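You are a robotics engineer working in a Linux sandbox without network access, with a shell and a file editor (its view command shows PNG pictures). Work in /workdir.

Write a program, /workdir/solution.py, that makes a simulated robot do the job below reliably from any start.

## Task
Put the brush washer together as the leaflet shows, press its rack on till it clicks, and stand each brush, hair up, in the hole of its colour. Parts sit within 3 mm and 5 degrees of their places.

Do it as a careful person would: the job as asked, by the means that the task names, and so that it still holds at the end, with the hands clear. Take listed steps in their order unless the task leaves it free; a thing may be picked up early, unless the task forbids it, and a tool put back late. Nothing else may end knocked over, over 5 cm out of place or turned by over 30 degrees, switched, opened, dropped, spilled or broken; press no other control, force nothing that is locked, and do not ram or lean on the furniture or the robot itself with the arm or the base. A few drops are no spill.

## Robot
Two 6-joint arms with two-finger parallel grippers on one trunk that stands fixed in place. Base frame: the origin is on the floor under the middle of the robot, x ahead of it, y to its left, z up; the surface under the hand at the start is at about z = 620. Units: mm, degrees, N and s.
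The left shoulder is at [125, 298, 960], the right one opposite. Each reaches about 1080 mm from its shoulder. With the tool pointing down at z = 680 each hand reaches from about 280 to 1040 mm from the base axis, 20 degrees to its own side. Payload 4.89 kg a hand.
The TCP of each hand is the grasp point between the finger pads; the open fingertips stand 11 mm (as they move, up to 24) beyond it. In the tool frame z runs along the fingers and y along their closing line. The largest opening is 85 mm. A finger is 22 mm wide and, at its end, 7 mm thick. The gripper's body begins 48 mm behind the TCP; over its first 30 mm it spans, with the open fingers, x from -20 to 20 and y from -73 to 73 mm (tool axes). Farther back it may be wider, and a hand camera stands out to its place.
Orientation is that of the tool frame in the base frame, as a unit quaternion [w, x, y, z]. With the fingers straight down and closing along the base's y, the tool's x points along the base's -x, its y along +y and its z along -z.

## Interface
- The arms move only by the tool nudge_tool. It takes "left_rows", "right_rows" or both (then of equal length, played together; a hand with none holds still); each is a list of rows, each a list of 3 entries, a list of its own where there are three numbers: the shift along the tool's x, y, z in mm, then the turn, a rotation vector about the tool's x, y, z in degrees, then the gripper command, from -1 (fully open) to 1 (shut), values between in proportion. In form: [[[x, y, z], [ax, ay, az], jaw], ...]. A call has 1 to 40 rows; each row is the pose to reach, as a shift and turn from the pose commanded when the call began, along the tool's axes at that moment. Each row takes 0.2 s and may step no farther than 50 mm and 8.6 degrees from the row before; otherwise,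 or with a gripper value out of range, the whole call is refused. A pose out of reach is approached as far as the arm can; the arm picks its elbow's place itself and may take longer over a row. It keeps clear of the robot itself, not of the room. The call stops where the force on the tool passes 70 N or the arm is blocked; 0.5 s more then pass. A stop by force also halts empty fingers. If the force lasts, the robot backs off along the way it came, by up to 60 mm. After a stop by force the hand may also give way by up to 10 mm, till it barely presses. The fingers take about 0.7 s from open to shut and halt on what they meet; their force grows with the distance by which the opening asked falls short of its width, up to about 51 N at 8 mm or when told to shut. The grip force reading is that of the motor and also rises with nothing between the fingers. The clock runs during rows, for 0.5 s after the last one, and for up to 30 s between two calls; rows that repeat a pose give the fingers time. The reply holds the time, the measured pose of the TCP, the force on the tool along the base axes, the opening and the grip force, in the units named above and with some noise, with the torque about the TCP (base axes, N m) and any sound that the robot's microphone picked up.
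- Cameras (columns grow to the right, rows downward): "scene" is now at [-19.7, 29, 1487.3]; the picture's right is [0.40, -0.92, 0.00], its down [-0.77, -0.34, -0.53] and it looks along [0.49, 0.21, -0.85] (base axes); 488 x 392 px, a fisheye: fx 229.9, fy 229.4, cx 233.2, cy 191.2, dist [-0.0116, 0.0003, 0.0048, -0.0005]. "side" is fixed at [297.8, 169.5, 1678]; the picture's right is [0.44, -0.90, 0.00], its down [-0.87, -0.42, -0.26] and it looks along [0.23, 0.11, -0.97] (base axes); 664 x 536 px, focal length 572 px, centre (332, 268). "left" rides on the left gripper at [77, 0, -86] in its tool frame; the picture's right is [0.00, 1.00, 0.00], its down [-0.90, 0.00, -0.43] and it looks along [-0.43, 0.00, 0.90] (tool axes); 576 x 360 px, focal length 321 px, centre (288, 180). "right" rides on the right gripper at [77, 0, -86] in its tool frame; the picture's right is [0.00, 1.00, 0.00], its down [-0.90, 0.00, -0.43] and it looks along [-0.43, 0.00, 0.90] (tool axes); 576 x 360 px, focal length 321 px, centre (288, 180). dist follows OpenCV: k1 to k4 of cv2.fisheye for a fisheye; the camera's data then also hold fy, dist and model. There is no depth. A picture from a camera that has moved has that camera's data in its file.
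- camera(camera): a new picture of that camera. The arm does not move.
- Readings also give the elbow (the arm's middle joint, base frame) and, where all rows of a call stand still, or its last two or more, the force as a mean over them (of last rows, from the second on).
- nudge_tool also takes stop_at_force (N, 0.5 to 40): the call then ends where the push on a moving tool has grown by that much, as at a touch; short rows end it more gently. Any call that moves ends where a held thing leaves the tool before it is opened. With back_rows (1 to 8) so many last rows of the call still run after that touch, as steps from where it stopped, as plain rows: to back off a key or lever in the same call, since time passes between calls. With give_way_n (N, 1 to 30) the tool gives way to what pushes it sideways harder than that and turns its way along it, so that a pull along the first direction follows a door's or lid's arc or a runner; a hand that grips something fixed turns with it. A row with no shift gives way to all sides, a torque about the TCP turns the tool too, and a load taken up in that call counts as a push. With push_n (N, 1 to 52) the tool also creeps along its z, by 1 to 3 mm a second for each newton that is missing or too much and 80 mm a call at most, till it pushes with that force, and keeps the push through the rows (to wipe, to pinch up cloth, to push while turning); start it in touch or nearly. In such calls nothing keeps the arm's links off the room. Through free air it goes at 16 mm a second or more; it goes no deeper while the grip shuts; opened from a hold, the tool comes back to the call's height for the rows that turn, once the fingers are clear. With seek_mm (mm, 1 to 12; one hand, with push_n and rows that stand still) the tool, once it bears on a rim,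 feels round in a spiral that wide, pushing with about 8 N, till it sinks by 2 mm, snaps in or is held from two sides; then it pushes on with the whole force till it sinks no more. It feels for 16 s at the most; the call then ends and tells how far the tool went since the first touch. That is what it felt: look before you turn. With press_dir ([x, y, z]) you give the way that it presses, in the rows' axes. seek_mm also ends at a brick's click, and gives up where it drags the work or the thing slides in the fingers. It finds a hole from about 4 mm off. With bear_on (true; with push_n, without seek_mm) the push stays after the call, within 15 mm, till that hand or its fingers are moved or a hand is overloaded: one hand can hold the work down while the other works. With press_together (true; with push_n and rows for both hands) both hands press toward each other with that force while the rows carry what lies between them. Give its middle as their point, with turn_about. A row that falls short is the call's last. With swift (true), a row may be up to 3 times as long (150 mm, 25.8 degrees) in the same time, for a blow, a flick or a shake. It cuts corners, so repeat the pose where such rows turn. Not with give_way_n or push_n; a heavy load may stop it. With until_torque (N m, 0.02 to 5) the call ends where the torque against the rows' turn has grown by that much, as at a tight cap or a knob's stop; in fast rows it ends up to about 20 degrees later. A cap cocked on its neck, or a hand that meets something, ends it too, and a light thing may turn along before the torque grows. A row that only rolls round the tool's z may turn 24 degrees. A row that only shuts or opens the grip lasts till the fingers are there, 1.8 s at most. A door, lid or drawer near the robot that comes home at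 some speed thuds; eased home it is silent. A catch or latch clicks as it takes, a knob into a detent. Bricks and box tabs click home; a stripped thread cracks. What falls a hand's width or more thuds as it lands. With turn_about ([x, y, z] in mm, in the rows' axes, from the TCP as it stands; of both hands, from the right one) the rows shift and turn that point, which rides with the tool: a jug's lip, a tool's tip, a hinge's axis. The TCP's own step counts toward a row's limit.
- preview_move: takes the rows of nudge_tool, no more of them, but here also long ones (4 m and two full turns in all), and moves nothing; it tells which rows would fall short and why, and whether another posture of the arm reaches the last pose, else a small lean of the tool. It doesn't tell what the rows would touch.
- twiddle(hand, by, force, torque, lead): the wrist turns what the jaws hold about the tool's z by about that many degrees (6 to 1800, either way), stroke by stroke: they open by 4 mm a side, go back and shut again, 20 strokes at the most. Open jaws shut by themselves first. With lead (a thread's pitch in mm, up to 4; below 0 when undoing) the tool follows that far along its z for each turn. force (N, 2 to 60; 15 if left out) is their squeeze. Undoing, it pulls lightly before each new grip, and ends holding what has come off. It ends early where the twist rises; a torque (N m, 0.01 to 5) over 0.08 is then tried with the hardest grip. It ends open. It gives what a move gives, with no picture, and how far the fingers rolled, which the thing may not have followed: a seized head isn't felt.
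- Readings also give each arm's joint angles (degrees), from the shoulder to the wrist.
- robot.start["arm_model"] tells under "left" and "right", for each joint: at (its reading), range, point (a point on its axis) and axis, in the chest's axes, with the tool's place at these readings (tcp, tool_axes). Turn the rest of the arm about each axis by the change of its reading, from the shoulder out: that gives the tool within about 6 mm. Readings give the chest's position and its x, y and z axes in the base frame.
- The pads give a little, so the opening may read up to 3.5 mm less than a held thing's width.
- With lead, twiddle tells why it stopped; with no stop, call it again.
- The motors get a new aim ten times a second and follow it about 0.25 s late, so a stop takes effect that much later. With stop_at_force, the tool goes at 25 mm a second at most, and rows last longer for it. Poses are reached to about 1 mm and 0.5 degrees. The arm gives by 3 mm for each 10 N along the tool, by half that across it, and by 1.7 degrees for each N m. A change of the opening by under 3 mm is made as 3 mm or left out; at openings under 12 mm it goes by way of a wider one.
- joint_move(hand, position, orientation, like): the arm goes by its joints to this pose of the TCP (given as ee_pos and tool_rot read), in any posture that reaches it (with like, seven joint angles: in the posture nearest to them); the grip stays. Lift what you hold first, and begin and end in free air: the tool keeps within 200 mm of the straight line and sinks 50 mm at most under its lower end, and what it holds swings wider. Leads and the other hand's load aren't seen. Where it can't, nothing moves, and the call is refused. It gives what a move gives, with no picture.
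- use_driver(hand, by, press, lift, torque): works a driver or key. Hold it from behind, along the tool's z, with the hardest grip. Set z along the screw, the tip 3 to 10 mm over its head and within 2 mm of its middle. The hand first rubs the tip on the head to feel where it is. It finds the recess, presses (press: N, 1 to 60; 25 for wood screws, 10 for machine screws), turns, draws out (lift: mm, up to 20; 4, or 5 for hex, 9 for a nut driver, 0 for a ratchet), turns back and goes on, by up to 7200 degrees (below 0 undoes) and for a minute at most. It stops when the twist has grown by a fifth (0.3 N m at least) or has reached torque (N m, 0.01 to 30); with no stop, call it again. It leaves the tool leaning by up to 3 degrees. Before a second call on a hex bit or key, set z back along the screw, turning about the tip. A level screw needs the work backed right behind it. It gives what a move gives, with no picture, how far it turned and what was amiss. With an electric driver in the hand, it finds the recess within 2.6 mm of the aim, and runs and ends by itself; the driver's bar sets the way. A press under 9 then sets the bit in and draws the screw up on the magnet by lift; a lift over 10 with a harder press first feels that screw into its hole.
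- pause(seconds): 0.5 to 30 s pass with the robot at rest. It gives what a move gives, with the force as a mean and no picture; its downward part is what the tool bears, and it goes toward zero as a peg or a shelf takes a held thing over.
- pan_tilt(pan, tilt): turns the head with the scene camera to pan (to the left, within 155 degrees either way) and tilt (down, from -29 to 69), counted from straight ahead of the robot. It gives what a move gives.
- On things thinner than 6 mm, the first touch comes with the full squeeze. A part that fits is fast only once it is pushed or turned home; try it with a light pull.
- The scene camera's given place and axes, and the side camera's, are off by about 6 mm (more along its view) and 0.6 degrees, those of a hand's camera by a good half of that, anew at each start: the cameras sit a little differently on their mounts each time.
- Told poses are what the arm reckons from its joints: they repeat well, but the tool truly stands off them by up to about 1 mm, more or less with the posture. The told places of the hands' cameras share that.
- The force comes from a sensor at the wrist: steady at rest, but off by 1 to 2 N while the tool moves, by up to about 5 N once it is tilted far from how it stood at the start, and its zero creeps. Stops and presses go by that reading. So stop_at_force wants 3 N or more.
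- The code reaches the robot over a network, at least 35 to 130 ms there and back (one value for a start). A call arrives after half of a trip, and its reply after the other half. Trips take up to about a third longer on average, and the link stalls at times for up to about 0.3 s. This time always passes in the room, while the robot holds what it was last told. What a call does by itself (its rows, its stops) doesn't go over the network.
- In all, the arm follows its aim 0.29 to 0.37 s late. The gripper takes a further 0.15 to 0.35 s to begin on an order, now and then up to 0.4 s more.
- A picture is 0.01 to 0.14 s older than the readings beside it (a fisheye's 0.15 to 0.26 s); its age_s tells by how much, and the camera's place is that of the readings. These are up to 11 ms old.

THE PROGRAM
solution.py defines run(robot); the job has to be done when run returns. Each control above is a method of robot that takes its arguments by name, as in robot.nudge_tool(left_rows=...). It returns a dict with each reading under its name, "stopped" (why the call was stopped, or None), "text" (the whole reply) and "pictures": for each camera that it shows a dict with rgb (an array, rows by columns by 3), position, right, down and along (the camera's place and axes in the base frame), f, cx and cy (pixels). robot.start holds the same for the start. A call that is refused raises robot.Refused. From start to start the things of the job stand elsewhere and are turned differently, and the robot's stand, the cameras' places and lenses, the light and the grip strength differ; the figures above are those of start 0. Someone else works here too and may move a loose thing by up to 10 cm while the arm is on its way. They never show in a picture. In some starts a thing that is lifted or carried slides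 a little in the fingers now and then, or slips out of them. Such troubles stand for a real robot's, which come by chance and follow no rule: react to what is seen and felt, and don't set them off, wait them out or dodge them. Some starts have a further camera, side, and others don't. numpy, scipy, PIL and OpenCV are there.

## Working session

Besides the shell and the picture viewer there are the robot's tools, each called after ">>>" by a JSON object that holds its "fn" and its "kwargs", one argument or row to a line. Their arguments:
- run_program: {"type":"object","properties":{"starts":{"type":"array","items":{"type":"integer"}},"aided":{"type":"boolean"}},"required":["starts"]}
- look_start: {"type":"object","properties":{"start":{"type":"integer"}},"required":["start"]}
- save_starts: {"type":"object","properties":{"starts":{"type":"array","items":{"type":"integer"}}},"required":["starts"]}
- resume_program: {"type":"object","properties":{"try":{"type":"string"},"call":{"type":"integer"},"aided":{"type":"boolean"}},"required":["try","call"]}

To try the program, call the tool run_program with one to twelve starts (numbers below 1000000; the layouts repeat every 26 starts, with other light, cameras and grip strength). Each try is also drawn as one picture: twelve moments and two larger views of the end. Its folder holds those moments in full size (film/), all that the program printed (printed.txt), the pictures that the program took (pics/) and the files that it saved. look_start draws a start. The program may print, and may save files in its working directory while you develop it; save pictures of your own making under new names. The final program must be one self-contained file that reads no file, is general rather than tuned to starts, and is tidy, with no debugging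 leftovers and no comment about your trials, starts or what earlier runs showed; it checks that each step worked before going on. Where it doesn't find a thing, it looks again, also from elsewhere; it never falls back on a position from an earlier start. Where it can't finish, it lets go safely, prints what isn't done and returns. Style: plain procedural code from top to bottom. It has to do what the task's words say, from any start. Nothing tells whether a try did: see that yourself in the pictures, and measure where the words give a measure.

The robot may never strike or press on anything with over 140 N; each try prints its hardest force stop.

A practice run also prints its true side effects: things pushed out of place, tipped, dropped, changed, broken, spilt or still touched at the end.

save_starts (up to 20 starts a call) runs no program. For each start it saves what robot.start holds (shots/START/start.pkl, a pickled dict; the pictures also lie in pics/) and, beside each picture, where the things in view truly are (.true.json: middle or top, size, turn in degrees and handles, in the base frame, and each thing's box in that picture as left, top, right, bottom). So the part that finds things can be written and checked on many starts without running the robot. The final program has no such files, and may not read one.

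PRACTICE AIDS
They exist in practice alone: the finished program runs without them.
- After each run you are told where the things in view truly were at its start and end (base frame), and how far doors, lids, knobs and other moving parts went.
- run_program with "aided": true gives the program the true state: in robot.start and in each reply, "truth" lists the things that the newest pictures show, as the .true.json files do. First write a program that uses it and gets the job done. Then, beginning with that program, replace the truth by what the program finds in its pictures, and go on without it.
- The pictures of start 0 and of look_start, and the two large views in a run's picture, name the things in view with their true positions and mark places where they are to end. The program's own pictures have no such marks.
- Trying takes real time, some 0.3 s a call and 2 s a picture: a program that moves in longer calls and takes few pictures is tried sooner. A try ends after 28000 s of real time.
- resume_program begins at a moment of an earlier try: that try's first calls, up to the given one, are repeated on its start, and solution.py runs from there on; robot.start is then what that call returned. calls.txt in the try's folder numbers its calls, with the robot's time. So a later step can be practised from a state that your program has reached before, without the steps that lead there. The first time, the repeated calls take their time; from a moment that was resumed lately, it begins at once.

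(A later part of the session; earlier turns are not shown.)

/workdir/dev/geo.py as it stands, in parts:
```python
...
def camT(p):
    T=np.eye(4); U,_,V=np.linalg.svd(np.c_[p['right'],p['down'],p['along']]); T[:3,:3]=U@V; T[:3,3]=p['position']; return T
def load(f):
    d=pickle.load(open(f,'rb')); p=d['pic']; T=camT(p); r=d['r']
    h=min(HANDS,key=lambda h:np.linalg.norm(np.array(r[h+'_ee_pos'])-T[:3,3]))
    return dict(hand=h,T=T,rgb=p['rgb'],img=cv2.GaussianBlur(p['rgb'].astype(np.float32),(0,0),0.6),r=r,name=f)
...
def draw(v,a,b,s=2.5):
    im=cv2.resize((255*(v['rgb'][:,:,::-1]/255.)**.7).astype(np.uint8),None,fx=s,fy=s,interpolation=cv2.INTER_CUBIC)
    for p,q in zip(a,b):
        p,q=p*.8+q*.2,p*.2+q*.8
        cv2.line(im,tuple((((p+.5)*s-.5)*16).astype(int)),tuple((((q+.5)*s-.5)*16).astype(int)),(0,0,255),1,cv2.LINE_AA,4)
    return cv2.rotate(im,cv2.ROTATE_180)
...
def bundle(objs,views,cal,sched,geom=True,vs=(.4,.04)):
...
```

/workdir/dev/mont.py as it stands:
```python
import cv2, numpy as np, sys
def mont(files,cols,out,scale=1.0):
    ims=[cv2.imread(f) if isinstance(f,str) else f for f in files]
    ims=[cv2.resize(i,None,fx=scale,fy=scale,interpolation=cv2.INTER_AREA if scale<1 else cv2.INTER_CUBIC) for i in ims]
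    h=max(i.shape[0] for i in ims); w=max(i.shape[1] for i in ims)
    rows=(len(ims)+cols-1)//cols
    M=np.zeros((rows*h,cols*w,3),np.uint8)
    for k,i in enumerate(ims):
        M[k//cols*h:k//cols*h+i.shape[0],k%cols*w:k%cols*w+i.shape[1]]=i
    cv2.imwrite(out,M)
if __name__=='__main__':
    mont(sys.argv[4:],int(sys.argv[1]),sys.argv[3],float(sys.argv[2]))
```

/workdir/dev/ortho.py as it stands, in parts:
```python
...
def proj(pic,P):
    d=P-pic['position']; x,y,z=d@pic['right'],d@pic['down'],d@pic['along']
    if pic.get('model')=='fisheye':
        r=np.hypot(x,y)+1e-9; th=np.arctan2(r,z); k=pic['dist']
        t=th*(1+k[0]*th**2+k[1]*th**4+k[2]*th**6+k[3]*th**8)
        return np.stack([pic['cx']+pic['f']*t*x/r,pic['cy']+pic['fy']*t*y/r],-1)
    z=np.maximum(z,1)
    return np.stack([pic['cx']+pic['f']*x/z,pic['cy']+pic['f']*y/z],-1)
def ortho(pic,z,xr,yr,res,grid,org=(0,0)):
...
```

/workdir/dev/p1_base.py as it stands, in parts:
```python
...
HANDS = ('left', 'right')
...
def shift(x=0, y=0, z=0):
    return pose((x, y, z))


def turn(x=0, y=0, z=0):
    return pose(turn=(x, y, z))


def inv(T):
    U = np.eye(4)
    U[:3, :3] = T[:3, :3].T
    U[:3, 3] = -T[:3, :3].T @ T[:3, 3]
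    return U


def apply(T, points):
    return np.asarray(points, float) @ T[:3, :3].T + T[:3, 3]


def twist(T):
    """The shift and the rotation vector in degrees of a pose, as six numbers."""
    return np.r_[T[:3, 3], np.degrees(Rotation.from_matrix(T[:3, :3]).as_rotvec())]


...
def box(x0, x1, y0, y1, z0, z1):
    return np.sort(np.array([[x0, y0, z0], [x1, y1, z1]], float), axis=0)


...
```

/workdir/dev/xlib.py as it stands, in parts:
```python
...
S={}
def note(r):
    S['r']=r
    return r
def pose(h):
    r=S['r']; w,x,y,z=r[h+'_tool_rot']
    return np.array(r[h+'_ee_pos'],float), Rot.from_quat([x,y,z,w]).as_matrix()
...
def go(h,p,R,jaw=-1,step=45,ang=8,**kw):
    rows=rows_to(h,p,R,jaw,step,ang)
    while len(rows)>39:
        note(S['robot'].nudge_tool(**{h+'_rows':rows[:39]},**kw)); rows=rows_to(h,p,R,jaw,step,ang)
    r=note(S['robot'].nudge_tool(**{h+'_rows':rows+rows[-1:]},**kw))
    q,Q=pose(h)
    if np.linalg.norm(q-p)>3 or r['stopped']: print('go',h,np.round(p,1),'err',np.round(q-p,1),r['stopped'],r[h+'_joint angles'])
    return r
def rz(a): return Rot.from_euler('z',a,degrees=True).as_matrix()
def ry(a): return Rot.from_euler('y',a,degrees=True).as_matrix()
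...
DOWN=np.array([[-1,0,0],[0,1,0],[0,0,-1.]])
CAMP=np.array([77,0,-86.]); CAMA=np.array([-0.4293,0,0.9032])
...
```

View /workdir/pics/m1.png

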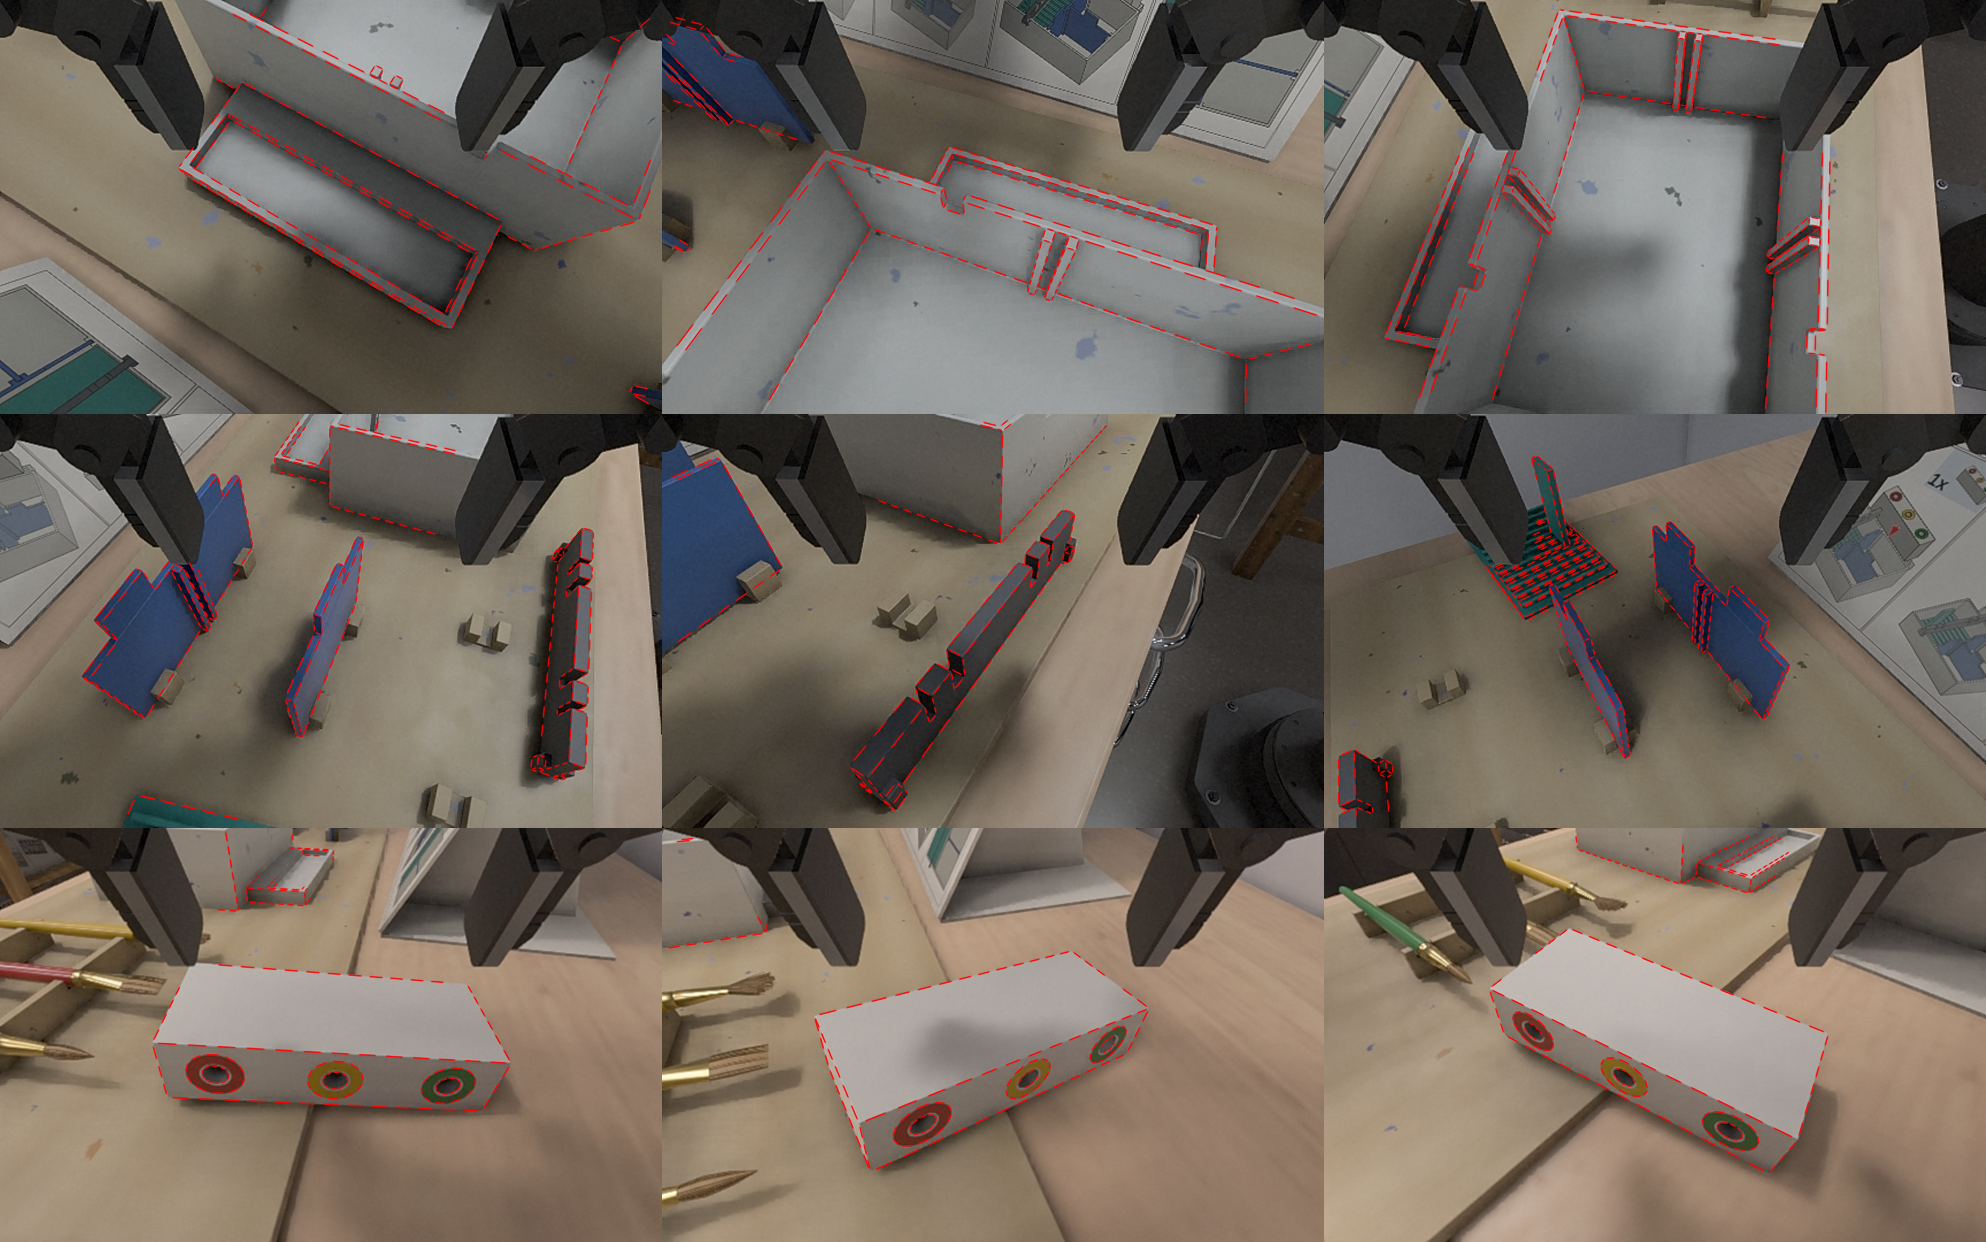

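```bash
cd /workdir/dev
cat > g3.py <<'E'
from geo import *
import geo, glob
def toolT(r,h):
    w,x,y,z=r[h+'_tool_rot']; T=np.eye(4); T[:3,:3]=Rotation.from_quat([x,y,z,w]).as_matrix(); T[:3,3]=r[h+'_ee_pos']; return T
for s in range(5):
    d=pickle.load(open(f'../shots/{s}/start.pkl','rb'))
    print(s,[np.round(twist(inv(shift(77,0,-86)@turn(y=-25.42)@turn(z=90))@inv(toolT(d,h))@camT(d['pictures'][h])),2) for h in HANDS])
_,cal=pickle.load(open('g2.pkl','rb'))
V=[load(f) for f in sorted(glob.glob('/workdir/runs/006_start0/[LR]*.pkl'))]
geo.fmask=lambda v:np.zeros((360,576),np.uint8)
out=[]
for h in HANDS:
    W=[v for v in V if v['hand']==h]
    M=np.array([twist(inv(toolT(v['r'],h))@v['T']) for v in W]); print(h,M.mean(0).round(2),M.std(0).round(2))
    m=M.mean(0)
    for v in W: v['T']=pose(m[:3],m[3:])@pose(cal[h][:3],cal[h][3:])
    print('true mount',np.round(twist(inv(shift(77,0,-86)@turn(y=-25.42)@turn(z=90))@W[0]['T']),2))
    @mk
    def fing(yi,yo,x0,x1,zt,zb,dy): return [box(x0,x1,dy+s*yi,dy+s*yo,zb,zt) for s in(-1,1)]
    objs={'f':dict(T=np.eye(4),T0=np.eye(4),make=fing,sig=(1e-4,1e-4),fix=(),par=dict(yi=42.6,yo=49,x0=-11,x1=11,zt=11,zb=-26.5,dy=0))}
    class Z(dict):
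        def __setitem__(s,k,v): pass
    c=Z({h:np.zeros(6)})
    bundle(objs,W[:5],c,[8,8,6,6,4,4,3,3,2,2,2,2],vs=(1e-3,1e-4))
    v=W[1]; out.append(draw(v,*v['ab'][0],3)[:480])
mont(out,1,'../pics/m1.png')
E
python3 g3.py
```

```text
0 [array([-0.6 ,  0.72,  0.18, -0.12,  0.1 ,  0.04]), array([ 1.  ,  0.78,  1.15, -0.03,  0.12, -0.03])]
1 [array([-0.06, -0.49, -0.12, -0.12,  0.01, -0.  ]), array([-1.3 ,  0.1 ,  0.49, -0.12, -0.03,  0.02])]
2 [array([-0.52,  0.99,  0.19, -0.15,  0.06,  0.13]), array([ 1.  ,  0.19,  0.53, -0.16,  0.04,  0.1 ])]
3 [array([-0.17, -0.19, -0.59,  0.  , -0.01, -0.03]), array([-0.8 , -0.26,  0.54, -0.09, -0.04, -0.02])]
4 [array([-0.13,  0.64,  0.58, -0.07,  0.04, -0.06]), array([ 1.2 , -0.39,  0.59, -0.05, -0.01,  0.04])]
left [ 7.651e+01  2.000e-02 -8.612e+01 -1.998e+01 -1.994e+01  8.836e+01] [0.48 0.57 0.24 0.13 0.07 0.04]
true mount [ 0.06  1.99 -2.42 -0.14 -0.06 -0.25]
res 0.6246567592024803 {'left': array([0., 0., 0., 0., 0., 0.])}
f [ 0.  0.  0.  0. -0. -0.] {'yi': 42.87, 'yo': 47.89, 'x0': -12.01, 'x1': 11.61, 'zt': 11.7, 'zb': -27.72, 'dy': -0.51}
right [ 76.44  -0.51 -85.13 -20.1  -20.06  88.37] [0.38 0.64 0.19 0.06 0.09 0.04]
true mount [-0.81 -0.86  2.56 -0.2   0.21 -0.17]
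res 0.46698858216404915 {'right': array([0., 0., 0., 0., 0., 0.])}
f [-0. -0. -0. -0.  0. -0.] {'yi': 42.55, 'yo': 46.73, 'x0': -13.03, 'x1': 12.79, 'zt': 12.58, 'zb': -28.32, 'dy': -0.02}
```

View /workdir/pics/m1.png

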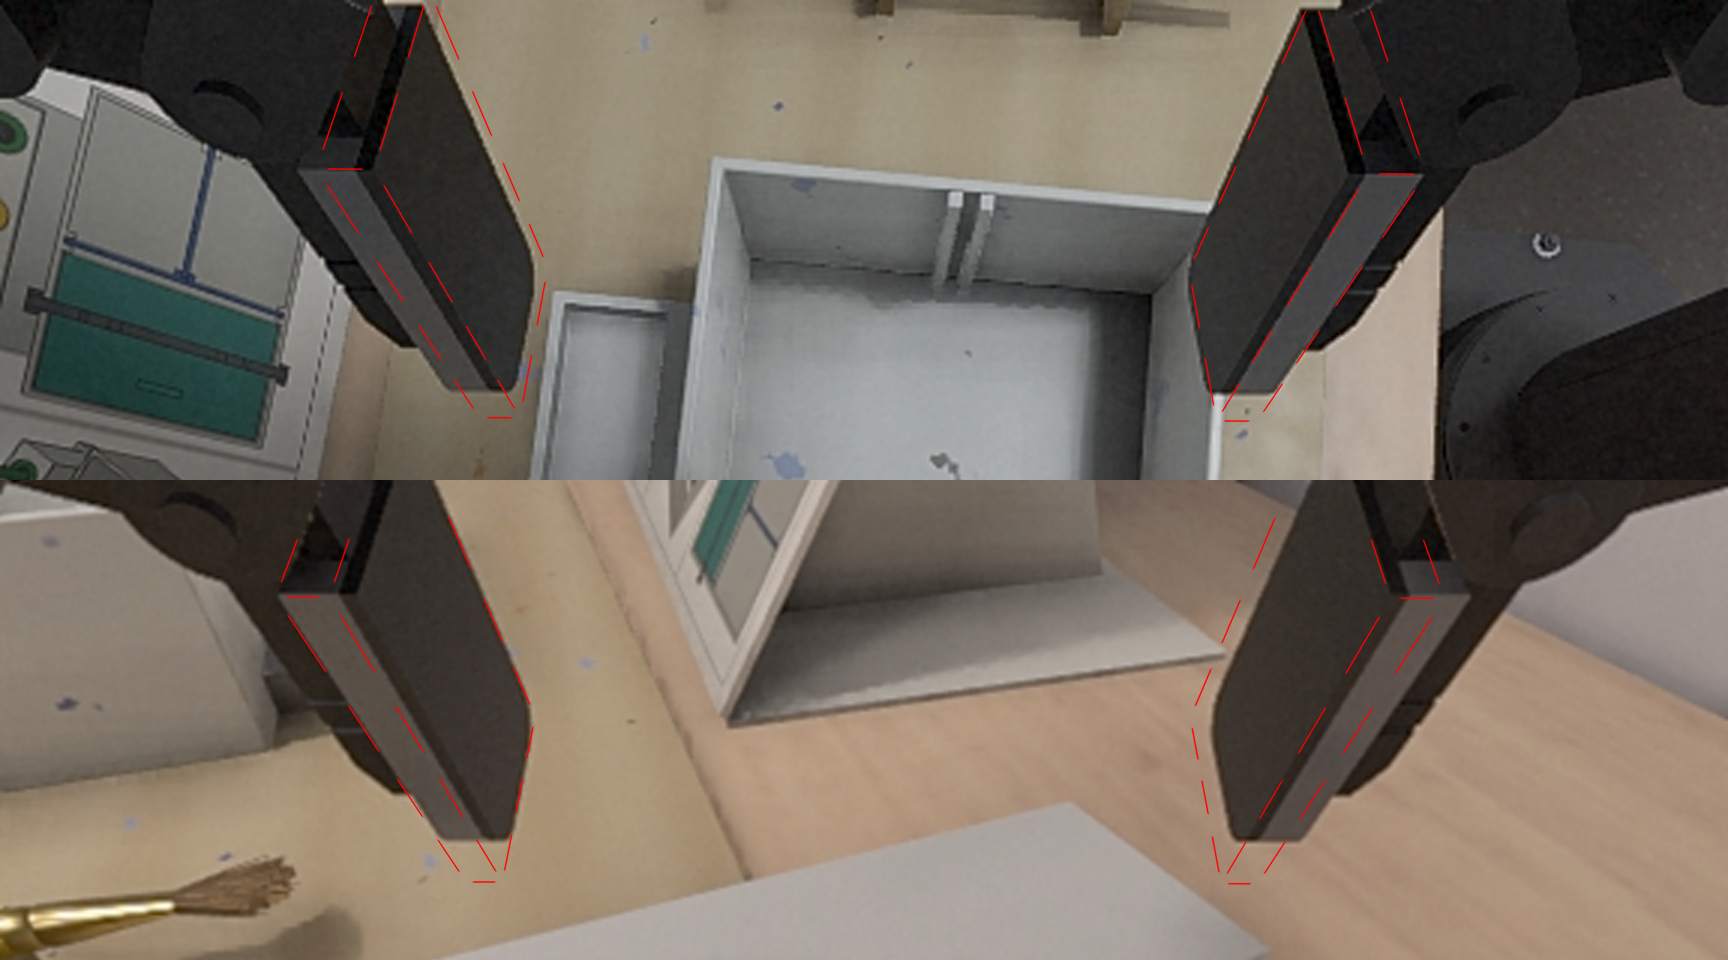

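```bash
cd /workdir; cat dev/xlib.py > solution.py; cat >> solution.py <<'E'
def run(robot):
    S['robot']=robot; note(robot.start)
    np.set_printoptions(suppress=True,precision=2,linewidth=200)
    h='left'
    def rel():
        pic=robot.camera(camera=h)['pictures'][h]
        C=np.c_[pic['right'],pic['down'],pic['along']]
        R=C@(ry(-25.42)@rz(90)).T
        return pic['position']-R@CAMP,R
    def rep(tag,p,R):
        q,Q=pose(h); c,C=rel()
        print(tag,'tool',q-p,np.degrees(Rot.from_matrix(Q@R.T).as_rotvec()),'cam',c-p,np.degrees(Rot.from_matrix(C@R.T).as_rotvec()),S['r'][h+'_wrist_force'])
    for p,R in [([600,250,800],DOWN),([600,250,800],rz(-100)@DOWN),([450,400,800],rz(60)@DOWN)]:
        p=np.array(p,float)
        go(h,p,R); rep('moved',p,R)
        for k in range(2):
            note(robot.pause(seconds=.5)); rep(' paused',p,R)
        for k in range(2):
            go(h,p,R); rep(' again',p,R)
    for d in (.3,.6,1,.5,0,-.3,-1):
        go(h,p+[d,0,0],rz(d/2)@R); rep(f'step {d}',p,R)
    go(h,p-[0,0,60],R,step=6); rep('down',p-[0,0,60],R)
    note(robot.pause(seconds=.5)); rep(' paused',p-[0,0,60],R)
    go(h,p,R,stop_at_force=5); rep('up',p,R); print(S['r']['clock'])
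E
```

```text
(no output)
```

>>> {"fn": "run_program", "kwargs": {
  "starts": [0]
}}

```text
start 0: the program ran to its end; ended at 39 s after 50 calls; force stops 0; side effects: none; picture: runs/007_start0/film.png
truly, at the start (base frame, mm): long divider middle [718.0, 440.0, 672.0], turned 180.0 degrees; short divider middle [633.0, 440.0, 672.0], turned -90.0 degrees; scrub plate middle [646.0, 608.0, 670.0], turned -171.0 degrees; wiper comb middle [497.0, 377.0, 644.0], turned 179.0 degrees; flat wash brush middle [605.0, -71.0, 649.0], turned -90.0 degrees; stippling brush middle [605.0, -9.0, 649.0], turned -90.0 degrees; pointed brush middle [605.0, -131.0, 649.0], turned -90.0 degrees; brush rack middle [808.0, -92.0, 646.0], turned 12.0 degrees; brush basin middle [638.0, 200.0, 664.0], turned -90.0 degrees; washer parts board middle [638.0, 200.0, 635.0], turned -90.0 degrees
truly, at the end (base frame, mm): long divider middle [718.0, 440.0, 672.0], turned 180.0 degrees; short divider middle [633.0, 440.0, 672.0], turned -90.0 degrees; scrub plate middle [646.0, 608.0, 670.0], turned -171.0 degrees; wiper comb middle [497.0, 377.0, 644.0], turned 179.0 degrees; flat wash brush middle [605.0, -71.0, 649.0], turned -90.0 degrees; stippling brush middle [605.0, -9.0, 649.0], turned -90.0 degrees; pointed brush middle [605.0, -131.0, 649.0], turned -90.0 degrees; brush rack middle [808.0, -92.0, 646.0], turned 12.0 degrees; brush basin middle [638.0, 200.0, 664.0], turned -90.0 degrees; washer parts board middle [638.0, 200.0, 635.0], turned -90.0 degrees; top plan chest drawer middle [720.0, 200.0, 532.0], slid to 0.0 (shut 0.0, open 613.0)
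truly, parts that move: top plan chest drawer slides from 0 (shut) to 613 (open) mm: 0 at the start, 0 to 0 on the way, 0 at the end; second plan chest drawer slides from 0 (shut) to 613 (open) mm: 0 at the start, 0 to 0 on the way, 0 at the end
-0.15] [ 0.14 -0.03  0.  ] [0.3, 0.4, 0.9]
 paused tool [-0.5  0.3 -0.3] [0. 0. 0.] cam [ 0.24 -0.28 -0.17] [ 0.14 -0.03 -0.  ] [0.2, 0.2, 0.7]
 again tool [0.6 0.4 0.8] [0. 0. 0.] cam [1.17 0.07 0.96] [ 0.13 -0.05 -0.02] [0.0, 0.3, -0.1]
 again tool [-0.2 -0.9 -0.1] [0. 0. 0.] cam [ 0.44 -1.1  -0.26] [ 0.14 -0.03 -0.01] [0.1, 0.5, 0.1]
moved tool [ 0.3  0.8 -0.3] [ 0.16 -0.01  0.02] cam [ 0.49 -0.08 -0.23] [0.11 0.04 0.02] [0.3, 0.5, 0.1]
 paused tool [ 0.4  0.8 -0.3] [ 0.16 -0.01  0.18] cam [ 0.57  0.01 -0.23] [0.11 0.04 0.07] [0.6, 0.3, -0.1]
 paused tool [ 0.4  0.8 -0.3] [ 0.16 -0.01  0.18] cam [ 0.57  0.02 -0.23] [0.11 0.04 0.08] [0.3, 0.3, 0.1]
 again tool [-0.2 -0.4 -0.3] [ 0.16 -0.01  0.02] cam [ 0.1  -1.4  -0.23] [0.1  0.01 0.07] [-0.2, 0.1, 0.0]
 again tool [-0.2 -0.4  1. ] [-0.42 -0.21 -0.39] cam [ 0.18 -1.28  0.84] [-0.37 -0.2  -0.41] [0.1, -0.1, -0.3]
moved tool [-0.5  0.   0.3] [0.08 0.31 0.26] cam [ 0.1  -0.46  0.47] [0.23 0.29 0.32] [0.1, 0.3, 0.2]
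 paused tool [-0.6  0.   0.3] [0.08 0.31 0.26] cam [ 0.05 -0.49  0.38] [0.24 0.31 0.25] [-0.1, 0.3, 0.5]
 paused tool [-0.6  0.   0.3] [0.08 0.31 0.26] cam [ 0.05 -0.49  0.38] [0.24 0.3  0.26] [0.3, 0.2, 0.5]
 again tool [0.2 0.3 0.3] [ 0.31 -0.08 -0.25] cam [ 0.71 -0.01  0.54] [ 0.46 -0.14 -0.26] [0.0, -0.3, 0.3]
 again tool [-0.7 -0.2 -0.7] [-0.18 -0.37  0.16] cam [ 0.04 -0.37 -0.27] [-0.01 -0.35  0.25] [-0.1, -0.3, 0.2]
step 0.3 tool [0.8 0.1 0.8] [0.08 0.31 0.26] cam [ 1.14 -0.05  0.81] [0.26 0.29 0.28] [-0.1, 0.1, 0.2]
step 0.6 tool [ 0.7  0.3 -0.3] [-0.41  0.03  0.16] cam [ 1.19 -0.06  0.1 ] [-0.21  0.09  0.24] [0.4, 0.0, 0.7]
step 1 tool [ 1.2 -0.9 -0.3] [ 0.21 -0.14  0.67] cam [ 1.6  -1.01 -0.14] [ 0.46 -0.2   0.77] [0.4, 0.5, 0.0]
step 0.5 tool [ 0.6  0.  -0.3] [0.08 0.31 0.26] cam [ 1.28 -0.16 -0.18] [0.26 0.27 0.26] [0.1, -0.5, 0.3]
step 0 tool [-0.5  0.5  0.6] [-0.18 -0.37 -0.25] cam [-0.24  0.44  0.98] [ 0.01 -0.39 -0.24] [0.1, -0.3, 0.1]
step -0.3 tool [-0.3 -0.3 -0.3] [ 0.08  0.31 -0.25] cam [ 0.17 -0.47 -0.07] [ 0.28  0.29 -0.25] [-0.1, -0.1, 0.6]
step -1 tool [-0.7  0.7 -0.4] [ 0.31 -0.08 -0.25] cam [-0.2   0.43 -0.2 ] [ 0.47 -0.21 -0.24] [-0.2, 0.1, 1.1]
down tool [-0.5 -0.5  0.6] [-0.14 -0.21 -0.25] cam [ 0.07 -0.9   0.91] [-0.02 -0.33 -0.24] [0.2, -0.1, 0.4]
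 paused tool [-0.5 -0.5  0.6] [-0.14 -0.21 -0.25] cam [ 0.06 -0.9   0.89] [-0.02 -0.33 -0.23] [0.2, 0.1, 0.5]
up tool [ 0.1 -0.5 -0.1] [-0.47  0.13  0.16] cam [ 0.48 -0.85  0.11] [-0.2   0.08  0.26] [-0.3, -0.5, 0.4]
38.7
```

```bash
cd /workdir; cat dev/xlib.py > solution.py; cat >> solution.py <<'E'
def run(robot):
    S['robot']=robot; note(robot.start)
    np.set_printoptions(suppress=True,precision=2,linewidth=200)
    h='left'
    go(h,[600,250,800],DOWN)
    def step(d,a=(0,0,0),n=1,**kw):
        p,R=pose(h)
        note(robot.nudge_tool(left_rows=[[list(np.array(d)*k/n),list(np.array(a)*k/n),-1] for k in range(1,n+1)],**kw))
        q,Q=pose(h)
        return ' '.join('%.1f'%x for x in R.T@(q-p))+'|'+' '.join('%.1f'%x for x in np.degrees(Rot.from_matrix(R.T@Q).as_rotvec()))
    for d,a,n,kw in [((0,0,0),(0,0,0),3,{}),((.2,0,0),(0,0,0),8,{}),((0,.4,0),(0,0,0),6,{}),((.7,0,0),(0,0,0),6,{}),((0,-1.4,0),(0,0,0),6,{}),((0,0,5.3),(0,0,0),5,{}),((0,0,0),(0,0,.15),6,{}),((0,0,0),(1.2,0,0),5,{}),((0,0,0),(0,.5,0),3,{'turn_about':[0,0,-40]}),((.3,0,0),(0,0,0),5,{'stop_at_force':5})]:
        print(d,a,kw,'; '.join(step(d,a,**kw) for k in range(n)).replace('-0.0','0').replace('0.0','0'))
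E
```

```text
(no output)
```

>>> {"fn": "run_program", "kwargs": {
  "starts": [0]
}}

```text
start 0: the program ran to its end; ended at 46 s after 54 calls; force stops 0; side effects: none; picture: runs/008_start0/film.png
truly, at the start (base frame, mm): long divider middle [718.0, 440.0, 672.0], turned 180.0 degrees; short divider middle [633.0, 440.0, 672.0], turned -90.0 degrees; scrub plate middle [646.0, 608.0, 670.0], turned -171.0 degrees; wiper comb middle [497.0, 377.0, 644.0], turned 179.0 degrees; flat wash brush middle [605.0, -71.0, 649.0], turned -90.0 degrees; stippling brush middle [605.0, -9.0, 649.0], turned -90.0 degrees; pointed brush middle [605.0, -131.0, 649.0], turned -90.0 degrees; brush rack middle [808.0, -92.0, 646.0], turned 12.0 degrees; brush basin middle [638.0, 200.0, 664.0], turned -90.0 degrees; washer parts board middle [638.0, 200.0, 635.0], turned -90.0 degrees
truly, at the end (base frame, mm): long divider middle [718.0, 440.0, 672.0], turned 180.0 degrees; short divider middle [633.0, 440.0, 672.0], turned -90.0 degrees; scrub plate middle [646.0, 608.0, 670.0], turned -171.0 degrees; wiper comb middle [497.0, 377.0, 644.0], turned 179.0 degrees; flat wash brush middle [605.0, -71.0, 649.0], turned -90.0 degrees; stippling brush middle [605.0, -9.0, 649.0], turned -90.0 degrees; pointed brush middle [605.0, -131.0, 649.0], turned -90.0 degrees; brush rack middle [808.0, -92.0, 646.0], turned 12.0 degrees; brush basin middle [638.0, 200.0, 664.0], turned -90.0 degrees; washer parts board middle [638.0, 200.0, 635.0], turned -90.0 degrees; top plan chest drawer middle [720.0, 200.0, 532.0], slid to 0.0 (shut 0.0, open 613.0); brush washer leaflet middle [925.0, 284.0, 753.0], turned -93.0 degrees; second plan chest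 drawer middle [720.0, 200.0, 431.0], slid to 0.0 (shut 0.0, open 613.0)
truly, parts that move: top plan chest drawer slides from 0 (shut) to 613 (open) mm: 0 at the start, 0 to 0 on the way, 0 at the end; second plan chest drawer slides from 0 (shut) to 613 (open) mm: 0 at the start, 0 to 0 on the way, 0 at the end
(0, 0, 0) (0, 0, 0) {} -0.1 0.3 -0.2|0.1 -0.1 0; 0 0 0|0 0 0; 0 0 0|0 0 0
(0.2, 0, 0) (0, 0, 0) {} 0 0 0|0 0 0; 0 0 0|0 0 0; 0 0 0|0 0 0; 0 0 0|0 0 0; 0 0 0|0 0 0; 0 0 0|0 0 0; 1.4 0.3 -0.1|0 0 0; 0 -0.1 0.1|0 0 0
(0, 0.4, 0) (0, 0, 0) {} 0 0 0|0 0 0; 0 0 0|0 0 0; -0.7 1.3 0|0 0 0; 0.1 -0.1 0|0 0 0; -0.1 0 0|0 0 0; 0.5 1.1 0|0 0 0
(0.7, 0, 0) (0, 0, 0) {} 0.8 -0.4 -0.3|0 0 0; -0.1 0 0|0 0 0; 1.4 0.6 0.3|0 0 0; 0 -0.1 0.1|0 0 0; 1.0 -0.3 -0.2|0 0 0; 1.4 0.5 -0.3|0 0 0
(0, -1.4, 0) (0, 0, 0) {} -0.9 -1.9 0.2|0 0 0; 0.7 -1.6 0|0 0 0; -0.5 -0.8 0.1|0 0 0; 0.5 -1.4 0|0 0 0; 0.3 -1.6 0|0 0 0; -0.8 -1.3 -0.1|0 0 0
(0, 0, 5.3) (0, 0, 0) {} 0.3 0.2 4.7|0 0.1 0; 0.1 0.2 5.6|0 -0.1 0; -0.1 -0.4 4.9|0 0 0; -0.1 0 5.6|0 0.1 0; -0.1 0 5.4|0 -0.1 0
(0, 0, 0) (0, 0, 0.15) {} 0.1 0 0.1|0 0 0; 0 0 0|0 0 0; 0 0 0|0 0 0.5; 0 0 0|0 0 0; 0 0 0|0 0 0; 0 0 0|0 0 0.7
(0, 0, 0) (1.2, 0, 0) {} -0.1 0.3 -0.1|1.1 0.1 -0.1; -0.1 -0.2 0|1.0 0 0; 0.8 -0.4 -0.2|1.4 -0.1 0; 0.1 0.2 0.1|1.0 0.1 0.1; -0.2 -0.1 0|1.4 0 -0.1
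(0, 0, 0) (0, 0.5, 0) {'turn_about': [0, 0, -40]} -0.3 0.1 -0.2|0.1 0.5 -0.1; 0.9 -0.5 0.2|-0.2 0.7 0; 0 0 0|0 0 0
(0.3, 0, 0) (0, 0, 0) {'stop_at_force': 5} 0 0 0|0 0 0; 0 0 0|0 0 0; 1.4 0.7 -0.1|0 0 0; 0 -0.1 0|0 0 0; 0 0 0|0 0 0
```

```bash
cd /workdir/dev
cat > g4.py <<'E'
from geo import *
import glob
np.set_printoptions(suppress=True)
def toolT(r,h):
    w,x,y,z=r[h+'_tool_rot']; T=np.eye(4); T[:3,:3]=Rotation.from_quat([x,y,z,w]).as_matrix(); T[:3,3]=r[h+'_ee_pos']; return T
P,cal0=pickle.load(open('g2.pkl','rb'))
for mode in (0,1):
  for h,fs in (('left',sorted(glob.glob('/workdir/runs/006_start0/L*.pkl'))[:12]),('right',sorted(glob.glob('/workdir/runs/004_start0/basin*.pkl')))):
    V=[load(f) for f in fs]
    if mode:
        for v in V: v['T']=toolT(v['r'],v['hand'])@shift(77,0,-86)@turn(y=-25.42)@turn(z=90)
    objs={'basin':dict(T=P['basin'][0],T0=P['basin'][0],make=basin,sig=(5.,1.),par=dict(P['basin'][1]))}
    cal={h:cal0[h].copy()}
    import io,contextlib
    with contextlib.redirect_stdout(io.StringIO()):
        bundle(objs,V,cal,[6,5,4,4,3,3],geom=False,vs=(.01,.001))
        vd=bundle(objs,V,cal,[4,3,3,2,2,2],geom=False,vs=(.4,.1))
    print(mode,h,cal[h].round(2),twist(objs['basin']['T']).round(2),np.std(vd,0).round(2))
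E
python3 g4.py
```

```text
0 left [-0.42  1.4  -2.18 -0.11 -0.07 -0.18] [637.67 199.77 628.06   0.14  -0.06  -0.04] [0.14 0.15 0.21 0.03 0.04 0.02]
0 right [ 0.31 -1.55  2.97 -0.07  0.21 -0.1 ] [638.23 200.72 626.43   0.09  -0.09  -0.04] [0.14 0.12 0.13 0.04 0.02 0.03]
1 left [-0.27  1.55 -2.01 -0.15 -0.08 -0.23] [637.26 200.07 627.83   0.06  -0.03  -0.03] [0.1  0.13 0.17 0.03 0.02 0.03]
1 right [ 0.16 -1.4   2.98 -0.18  0.24 -0.12] [637.29 199.52 627.22   0.01  -0.1   -0.05] [0.14 0.12 0.27 0.05 0.03 0.03]
```

```bash
cd /workdir/dev
cat > c1.py <<'E'
import sys,json,glob; from ortho import *; from mont import mont
from p1_base import *
np.set_printoptions(suppress=True,precision=2,linewidth=200)
L=lambda f:pickle.load(open(f,'rb'))['pic']
mont([ortho(L('../runs/004_start0/brush_a.pkl'),649,(-140,80),(-360,-180),.33,10,(638,200)),ortho(L('../runs/004_start0/div_top.pkl'),643,(-120,100),(150,330),.33,10,(638,200))],2,'../pics/m1.png')
st={}
for s in range(26):
    d=pickle.load(open(f'../shots/{s}/start.pkl','rb')); T={}
    for f in glob.glob(f'../shots/{s}/pics/*.true.json'):
        for t in json.load(open(f))['things']: T[t['name']]=t
    sd=T['short divider']; B=shift(*sd['centre'])@turn(z=sd['yaw']+90)@shift(5,-240,-43)
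    c=lambda n:np.array(T[n]['centre'],float)
    pts={'board':apply(B,[[x,y,0] for x in(-140,-50,130) for y in (150,250,-150)]),'table':apply(B,[[-190,y,-9] for y in(-300,-100,0,100,300)]+[[250,-300,-9],[250,380,-9]]),'basin':apply(B,[[x,y,40] for x in(-50,-30,-10) for y in(-40,0,40)]),
      'blue':[c('short divider'),c('long divider')+[0,15,0]],'teal':[c('scrub plate')-[0,0,36]],'comb':[c('wiper comb')],'rack':[c('brush rack')+[0,0,17]],'yellow':[c('stippling brush')],'red':[c('flat wash brush')],'green':[c('pointed brush')]}
    for cam in('scene','left','right'):
        p=d['pictures'][cam]; im=cv2.GaussianBlur(p['rgb'],(0,0),.8).astype(float); col={}
        for k,P in pts.items():
            uv=proj(p,np.array(P)).astype(int); ok=(uv>3).all(1)&(uv<np.array(im.shape[1::-1])-3).all(1)
            if cam!='scene': ok&=(uv[:,1]<215)|(abs(uv[:,0]-288)<85)
            if ok.any():
                v=np.log(im[uv[ok,1],uv[ok,0]]+8); col[k]=np.median(np.c_[v[:,0]-v[:,1],v[:,2]-v[:,1],v[:,1]],0)
        for k in col:
            st.setdefault((cam=='scene',k,'raw'),[]).append(col[k])
            if 'basin' in col and cam!='scene': st.setdefault((False,k,'wb'),[]).append(col[k]-col['basin'])
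for k in sorted(st):
    a=np.array(st[k]); print(k,len(a),*np.percentile(a,[10,50,90],axis=0).T)
E
python3 c1.py
```

```text
(False, 'basin', 'raw') 30 [-0.04 -0.01  0.03] [-0.06 -0.03  0.01] [4.96 5.17 5.27]
(False, 'basin', 'wb') 30 [0. 0. 0.] [0. 0. 0.] [0. 0. 0.]
(False, 'blue', 'raw') 21 [-0.39 -0.32  0.03] [0.1  0.43 0.5 ] [3.93 4.13 4.34]
(False, 'blue', 'wb') 10 [-0.35 -0.33 -0.18] [0.42 0.48 0.5 ] [-1.12 -1.09 -0.89]
(False, 'board', 'raw') 49 [0.08 0.12 0.16] [-0.28 -0.24 -0.2 ] [4.54 4.9  5.06]
(False, 'board', 'wb') 30 [0.12 0.13 0.14] [-0.24 -0.22 -0.21] [-0.38 -0.26 -0.15]
(False, 'comb', 'raw') 18 [-0.04  0.02  0.07] [-0.1  -0.01  0.06] [3.92 4.35 4.55]
(False, 'comb', 'wb') 10 [-0.02 -0.01  0.06] [-0.05  0.02  0.08] [-1.36 -0.77 -0.68]
(False, 'green', 'raw') 21 [-0.69 -0.61 -0.2 ] [-0.64 -0.54 -0.38] [4.16 4.39 4.76]
(False, 'green', 'wb') 19 [-0.7  -0.57 -0.17] [-0.59 -0.55 -0.38] [-1.01 -0.78 -0.53]
(False, 'rack', 'raw') 18 [-0.02  0.01  0.04] [-0.05 -0.02  0.01] [4.89 5.11 5.28]
(False, 'rack', 'wb') 15 [0.01 0.02 0.02] [-0.01 -0.    0.01] [-0.21 -0.07  0.08]
(False, 'red', 'raw') 21 [0.4  1.02 1.18] [-0.21 -0.12 -0.02] [3.61 3.78 4.09]
(False, 'red', 'wb') 19 [0.41 1.04 1.16] [-0.19 -0.12 -0.03] [-1.65 -1.41 -0.78]
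(False, 'table', 'raw') 49 [0.02 0.17 0.22] [-0.23 -0.19 -0.04] [4.66 5.01 5.22]
(False, 'table', 'wb') 30 [0.02 0.17 0.21] [-0.19 -0.16  0.  ] [-0.51 -0.17 -0.02]
(False, 'teal', 'raw') 21 [-1.12 -0.92 -0.8 ] [-0.09 -0.03  0.  ] [3.83 4.32 4.52]
(False, 'teal', 'wb') 9 [-1.08 -0.91 -0.85] [-0.04 -0.02 -0.  ] [-1.51 -0.9  -0.71]
(False, 'yellow', 'raw') 21 [0.17 0.2  0.25] [-1.46 -1.21 -0.69] [4.56 4.78 5.09]
(False, 'yellow', 'wb') 19 [0.19 0.22 0.24] [-1.42 -1.19 -0.65] [-0.53 -0.37 -0.19]
(True, 'basin', 'raw') 26 [-0.06 -0.01  0.02] [-0.04 -0.01  0.02] [4.91 5.1  5.23]
(True, 'blue', 'raw') 26 [-0.42 -0.35 -0.17] [0.17 0.47 0.51] [3.77 4.02 4.45]
(True, 'board', 'raw') 26 [0.04 0.12 0.16] [-0.27 -0.24 -0.11] [4.62 4.8  4.97]
(True, 'comb', 'raw') 26 [-0.06  0.07  0.12] [-0.19 -0.11  0.07] [3.88 4.21 4.58]
(True, 'green', 'raw') 26 [-0.13 -0.02  0.07] [-0.38 -0.31 -0.26] [4.26 4.44 4.7 ]
(True, 'rack', 'raw') 26 [-0.03  0.    0.05] [-0.05 -0.01  0.01] [3.92 4.98 5.2 ]
(True, 'red', 'raw') 26 [0.22 0.33 0.5 ] [-0.24 -0.21 -0.17] [4.02 4.23 4.51]
(True, 'table', 'raw') 26 [0.12 0.16 0.2 ] [-0.23 -0.19 -0.17] [4.7  4.86 5.06]
(True, 'teal', 'raw') 26 [-1.05 -0.95 -0.25] [-0.06 -0.02  0.1 ] [3.94 4.26 4.55]
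(True, 'yellow', 'raw') 26 [0.12 0.16 0.21] [-0.61 -0.51 -0.38] [4.34 4.62 4.94]
```

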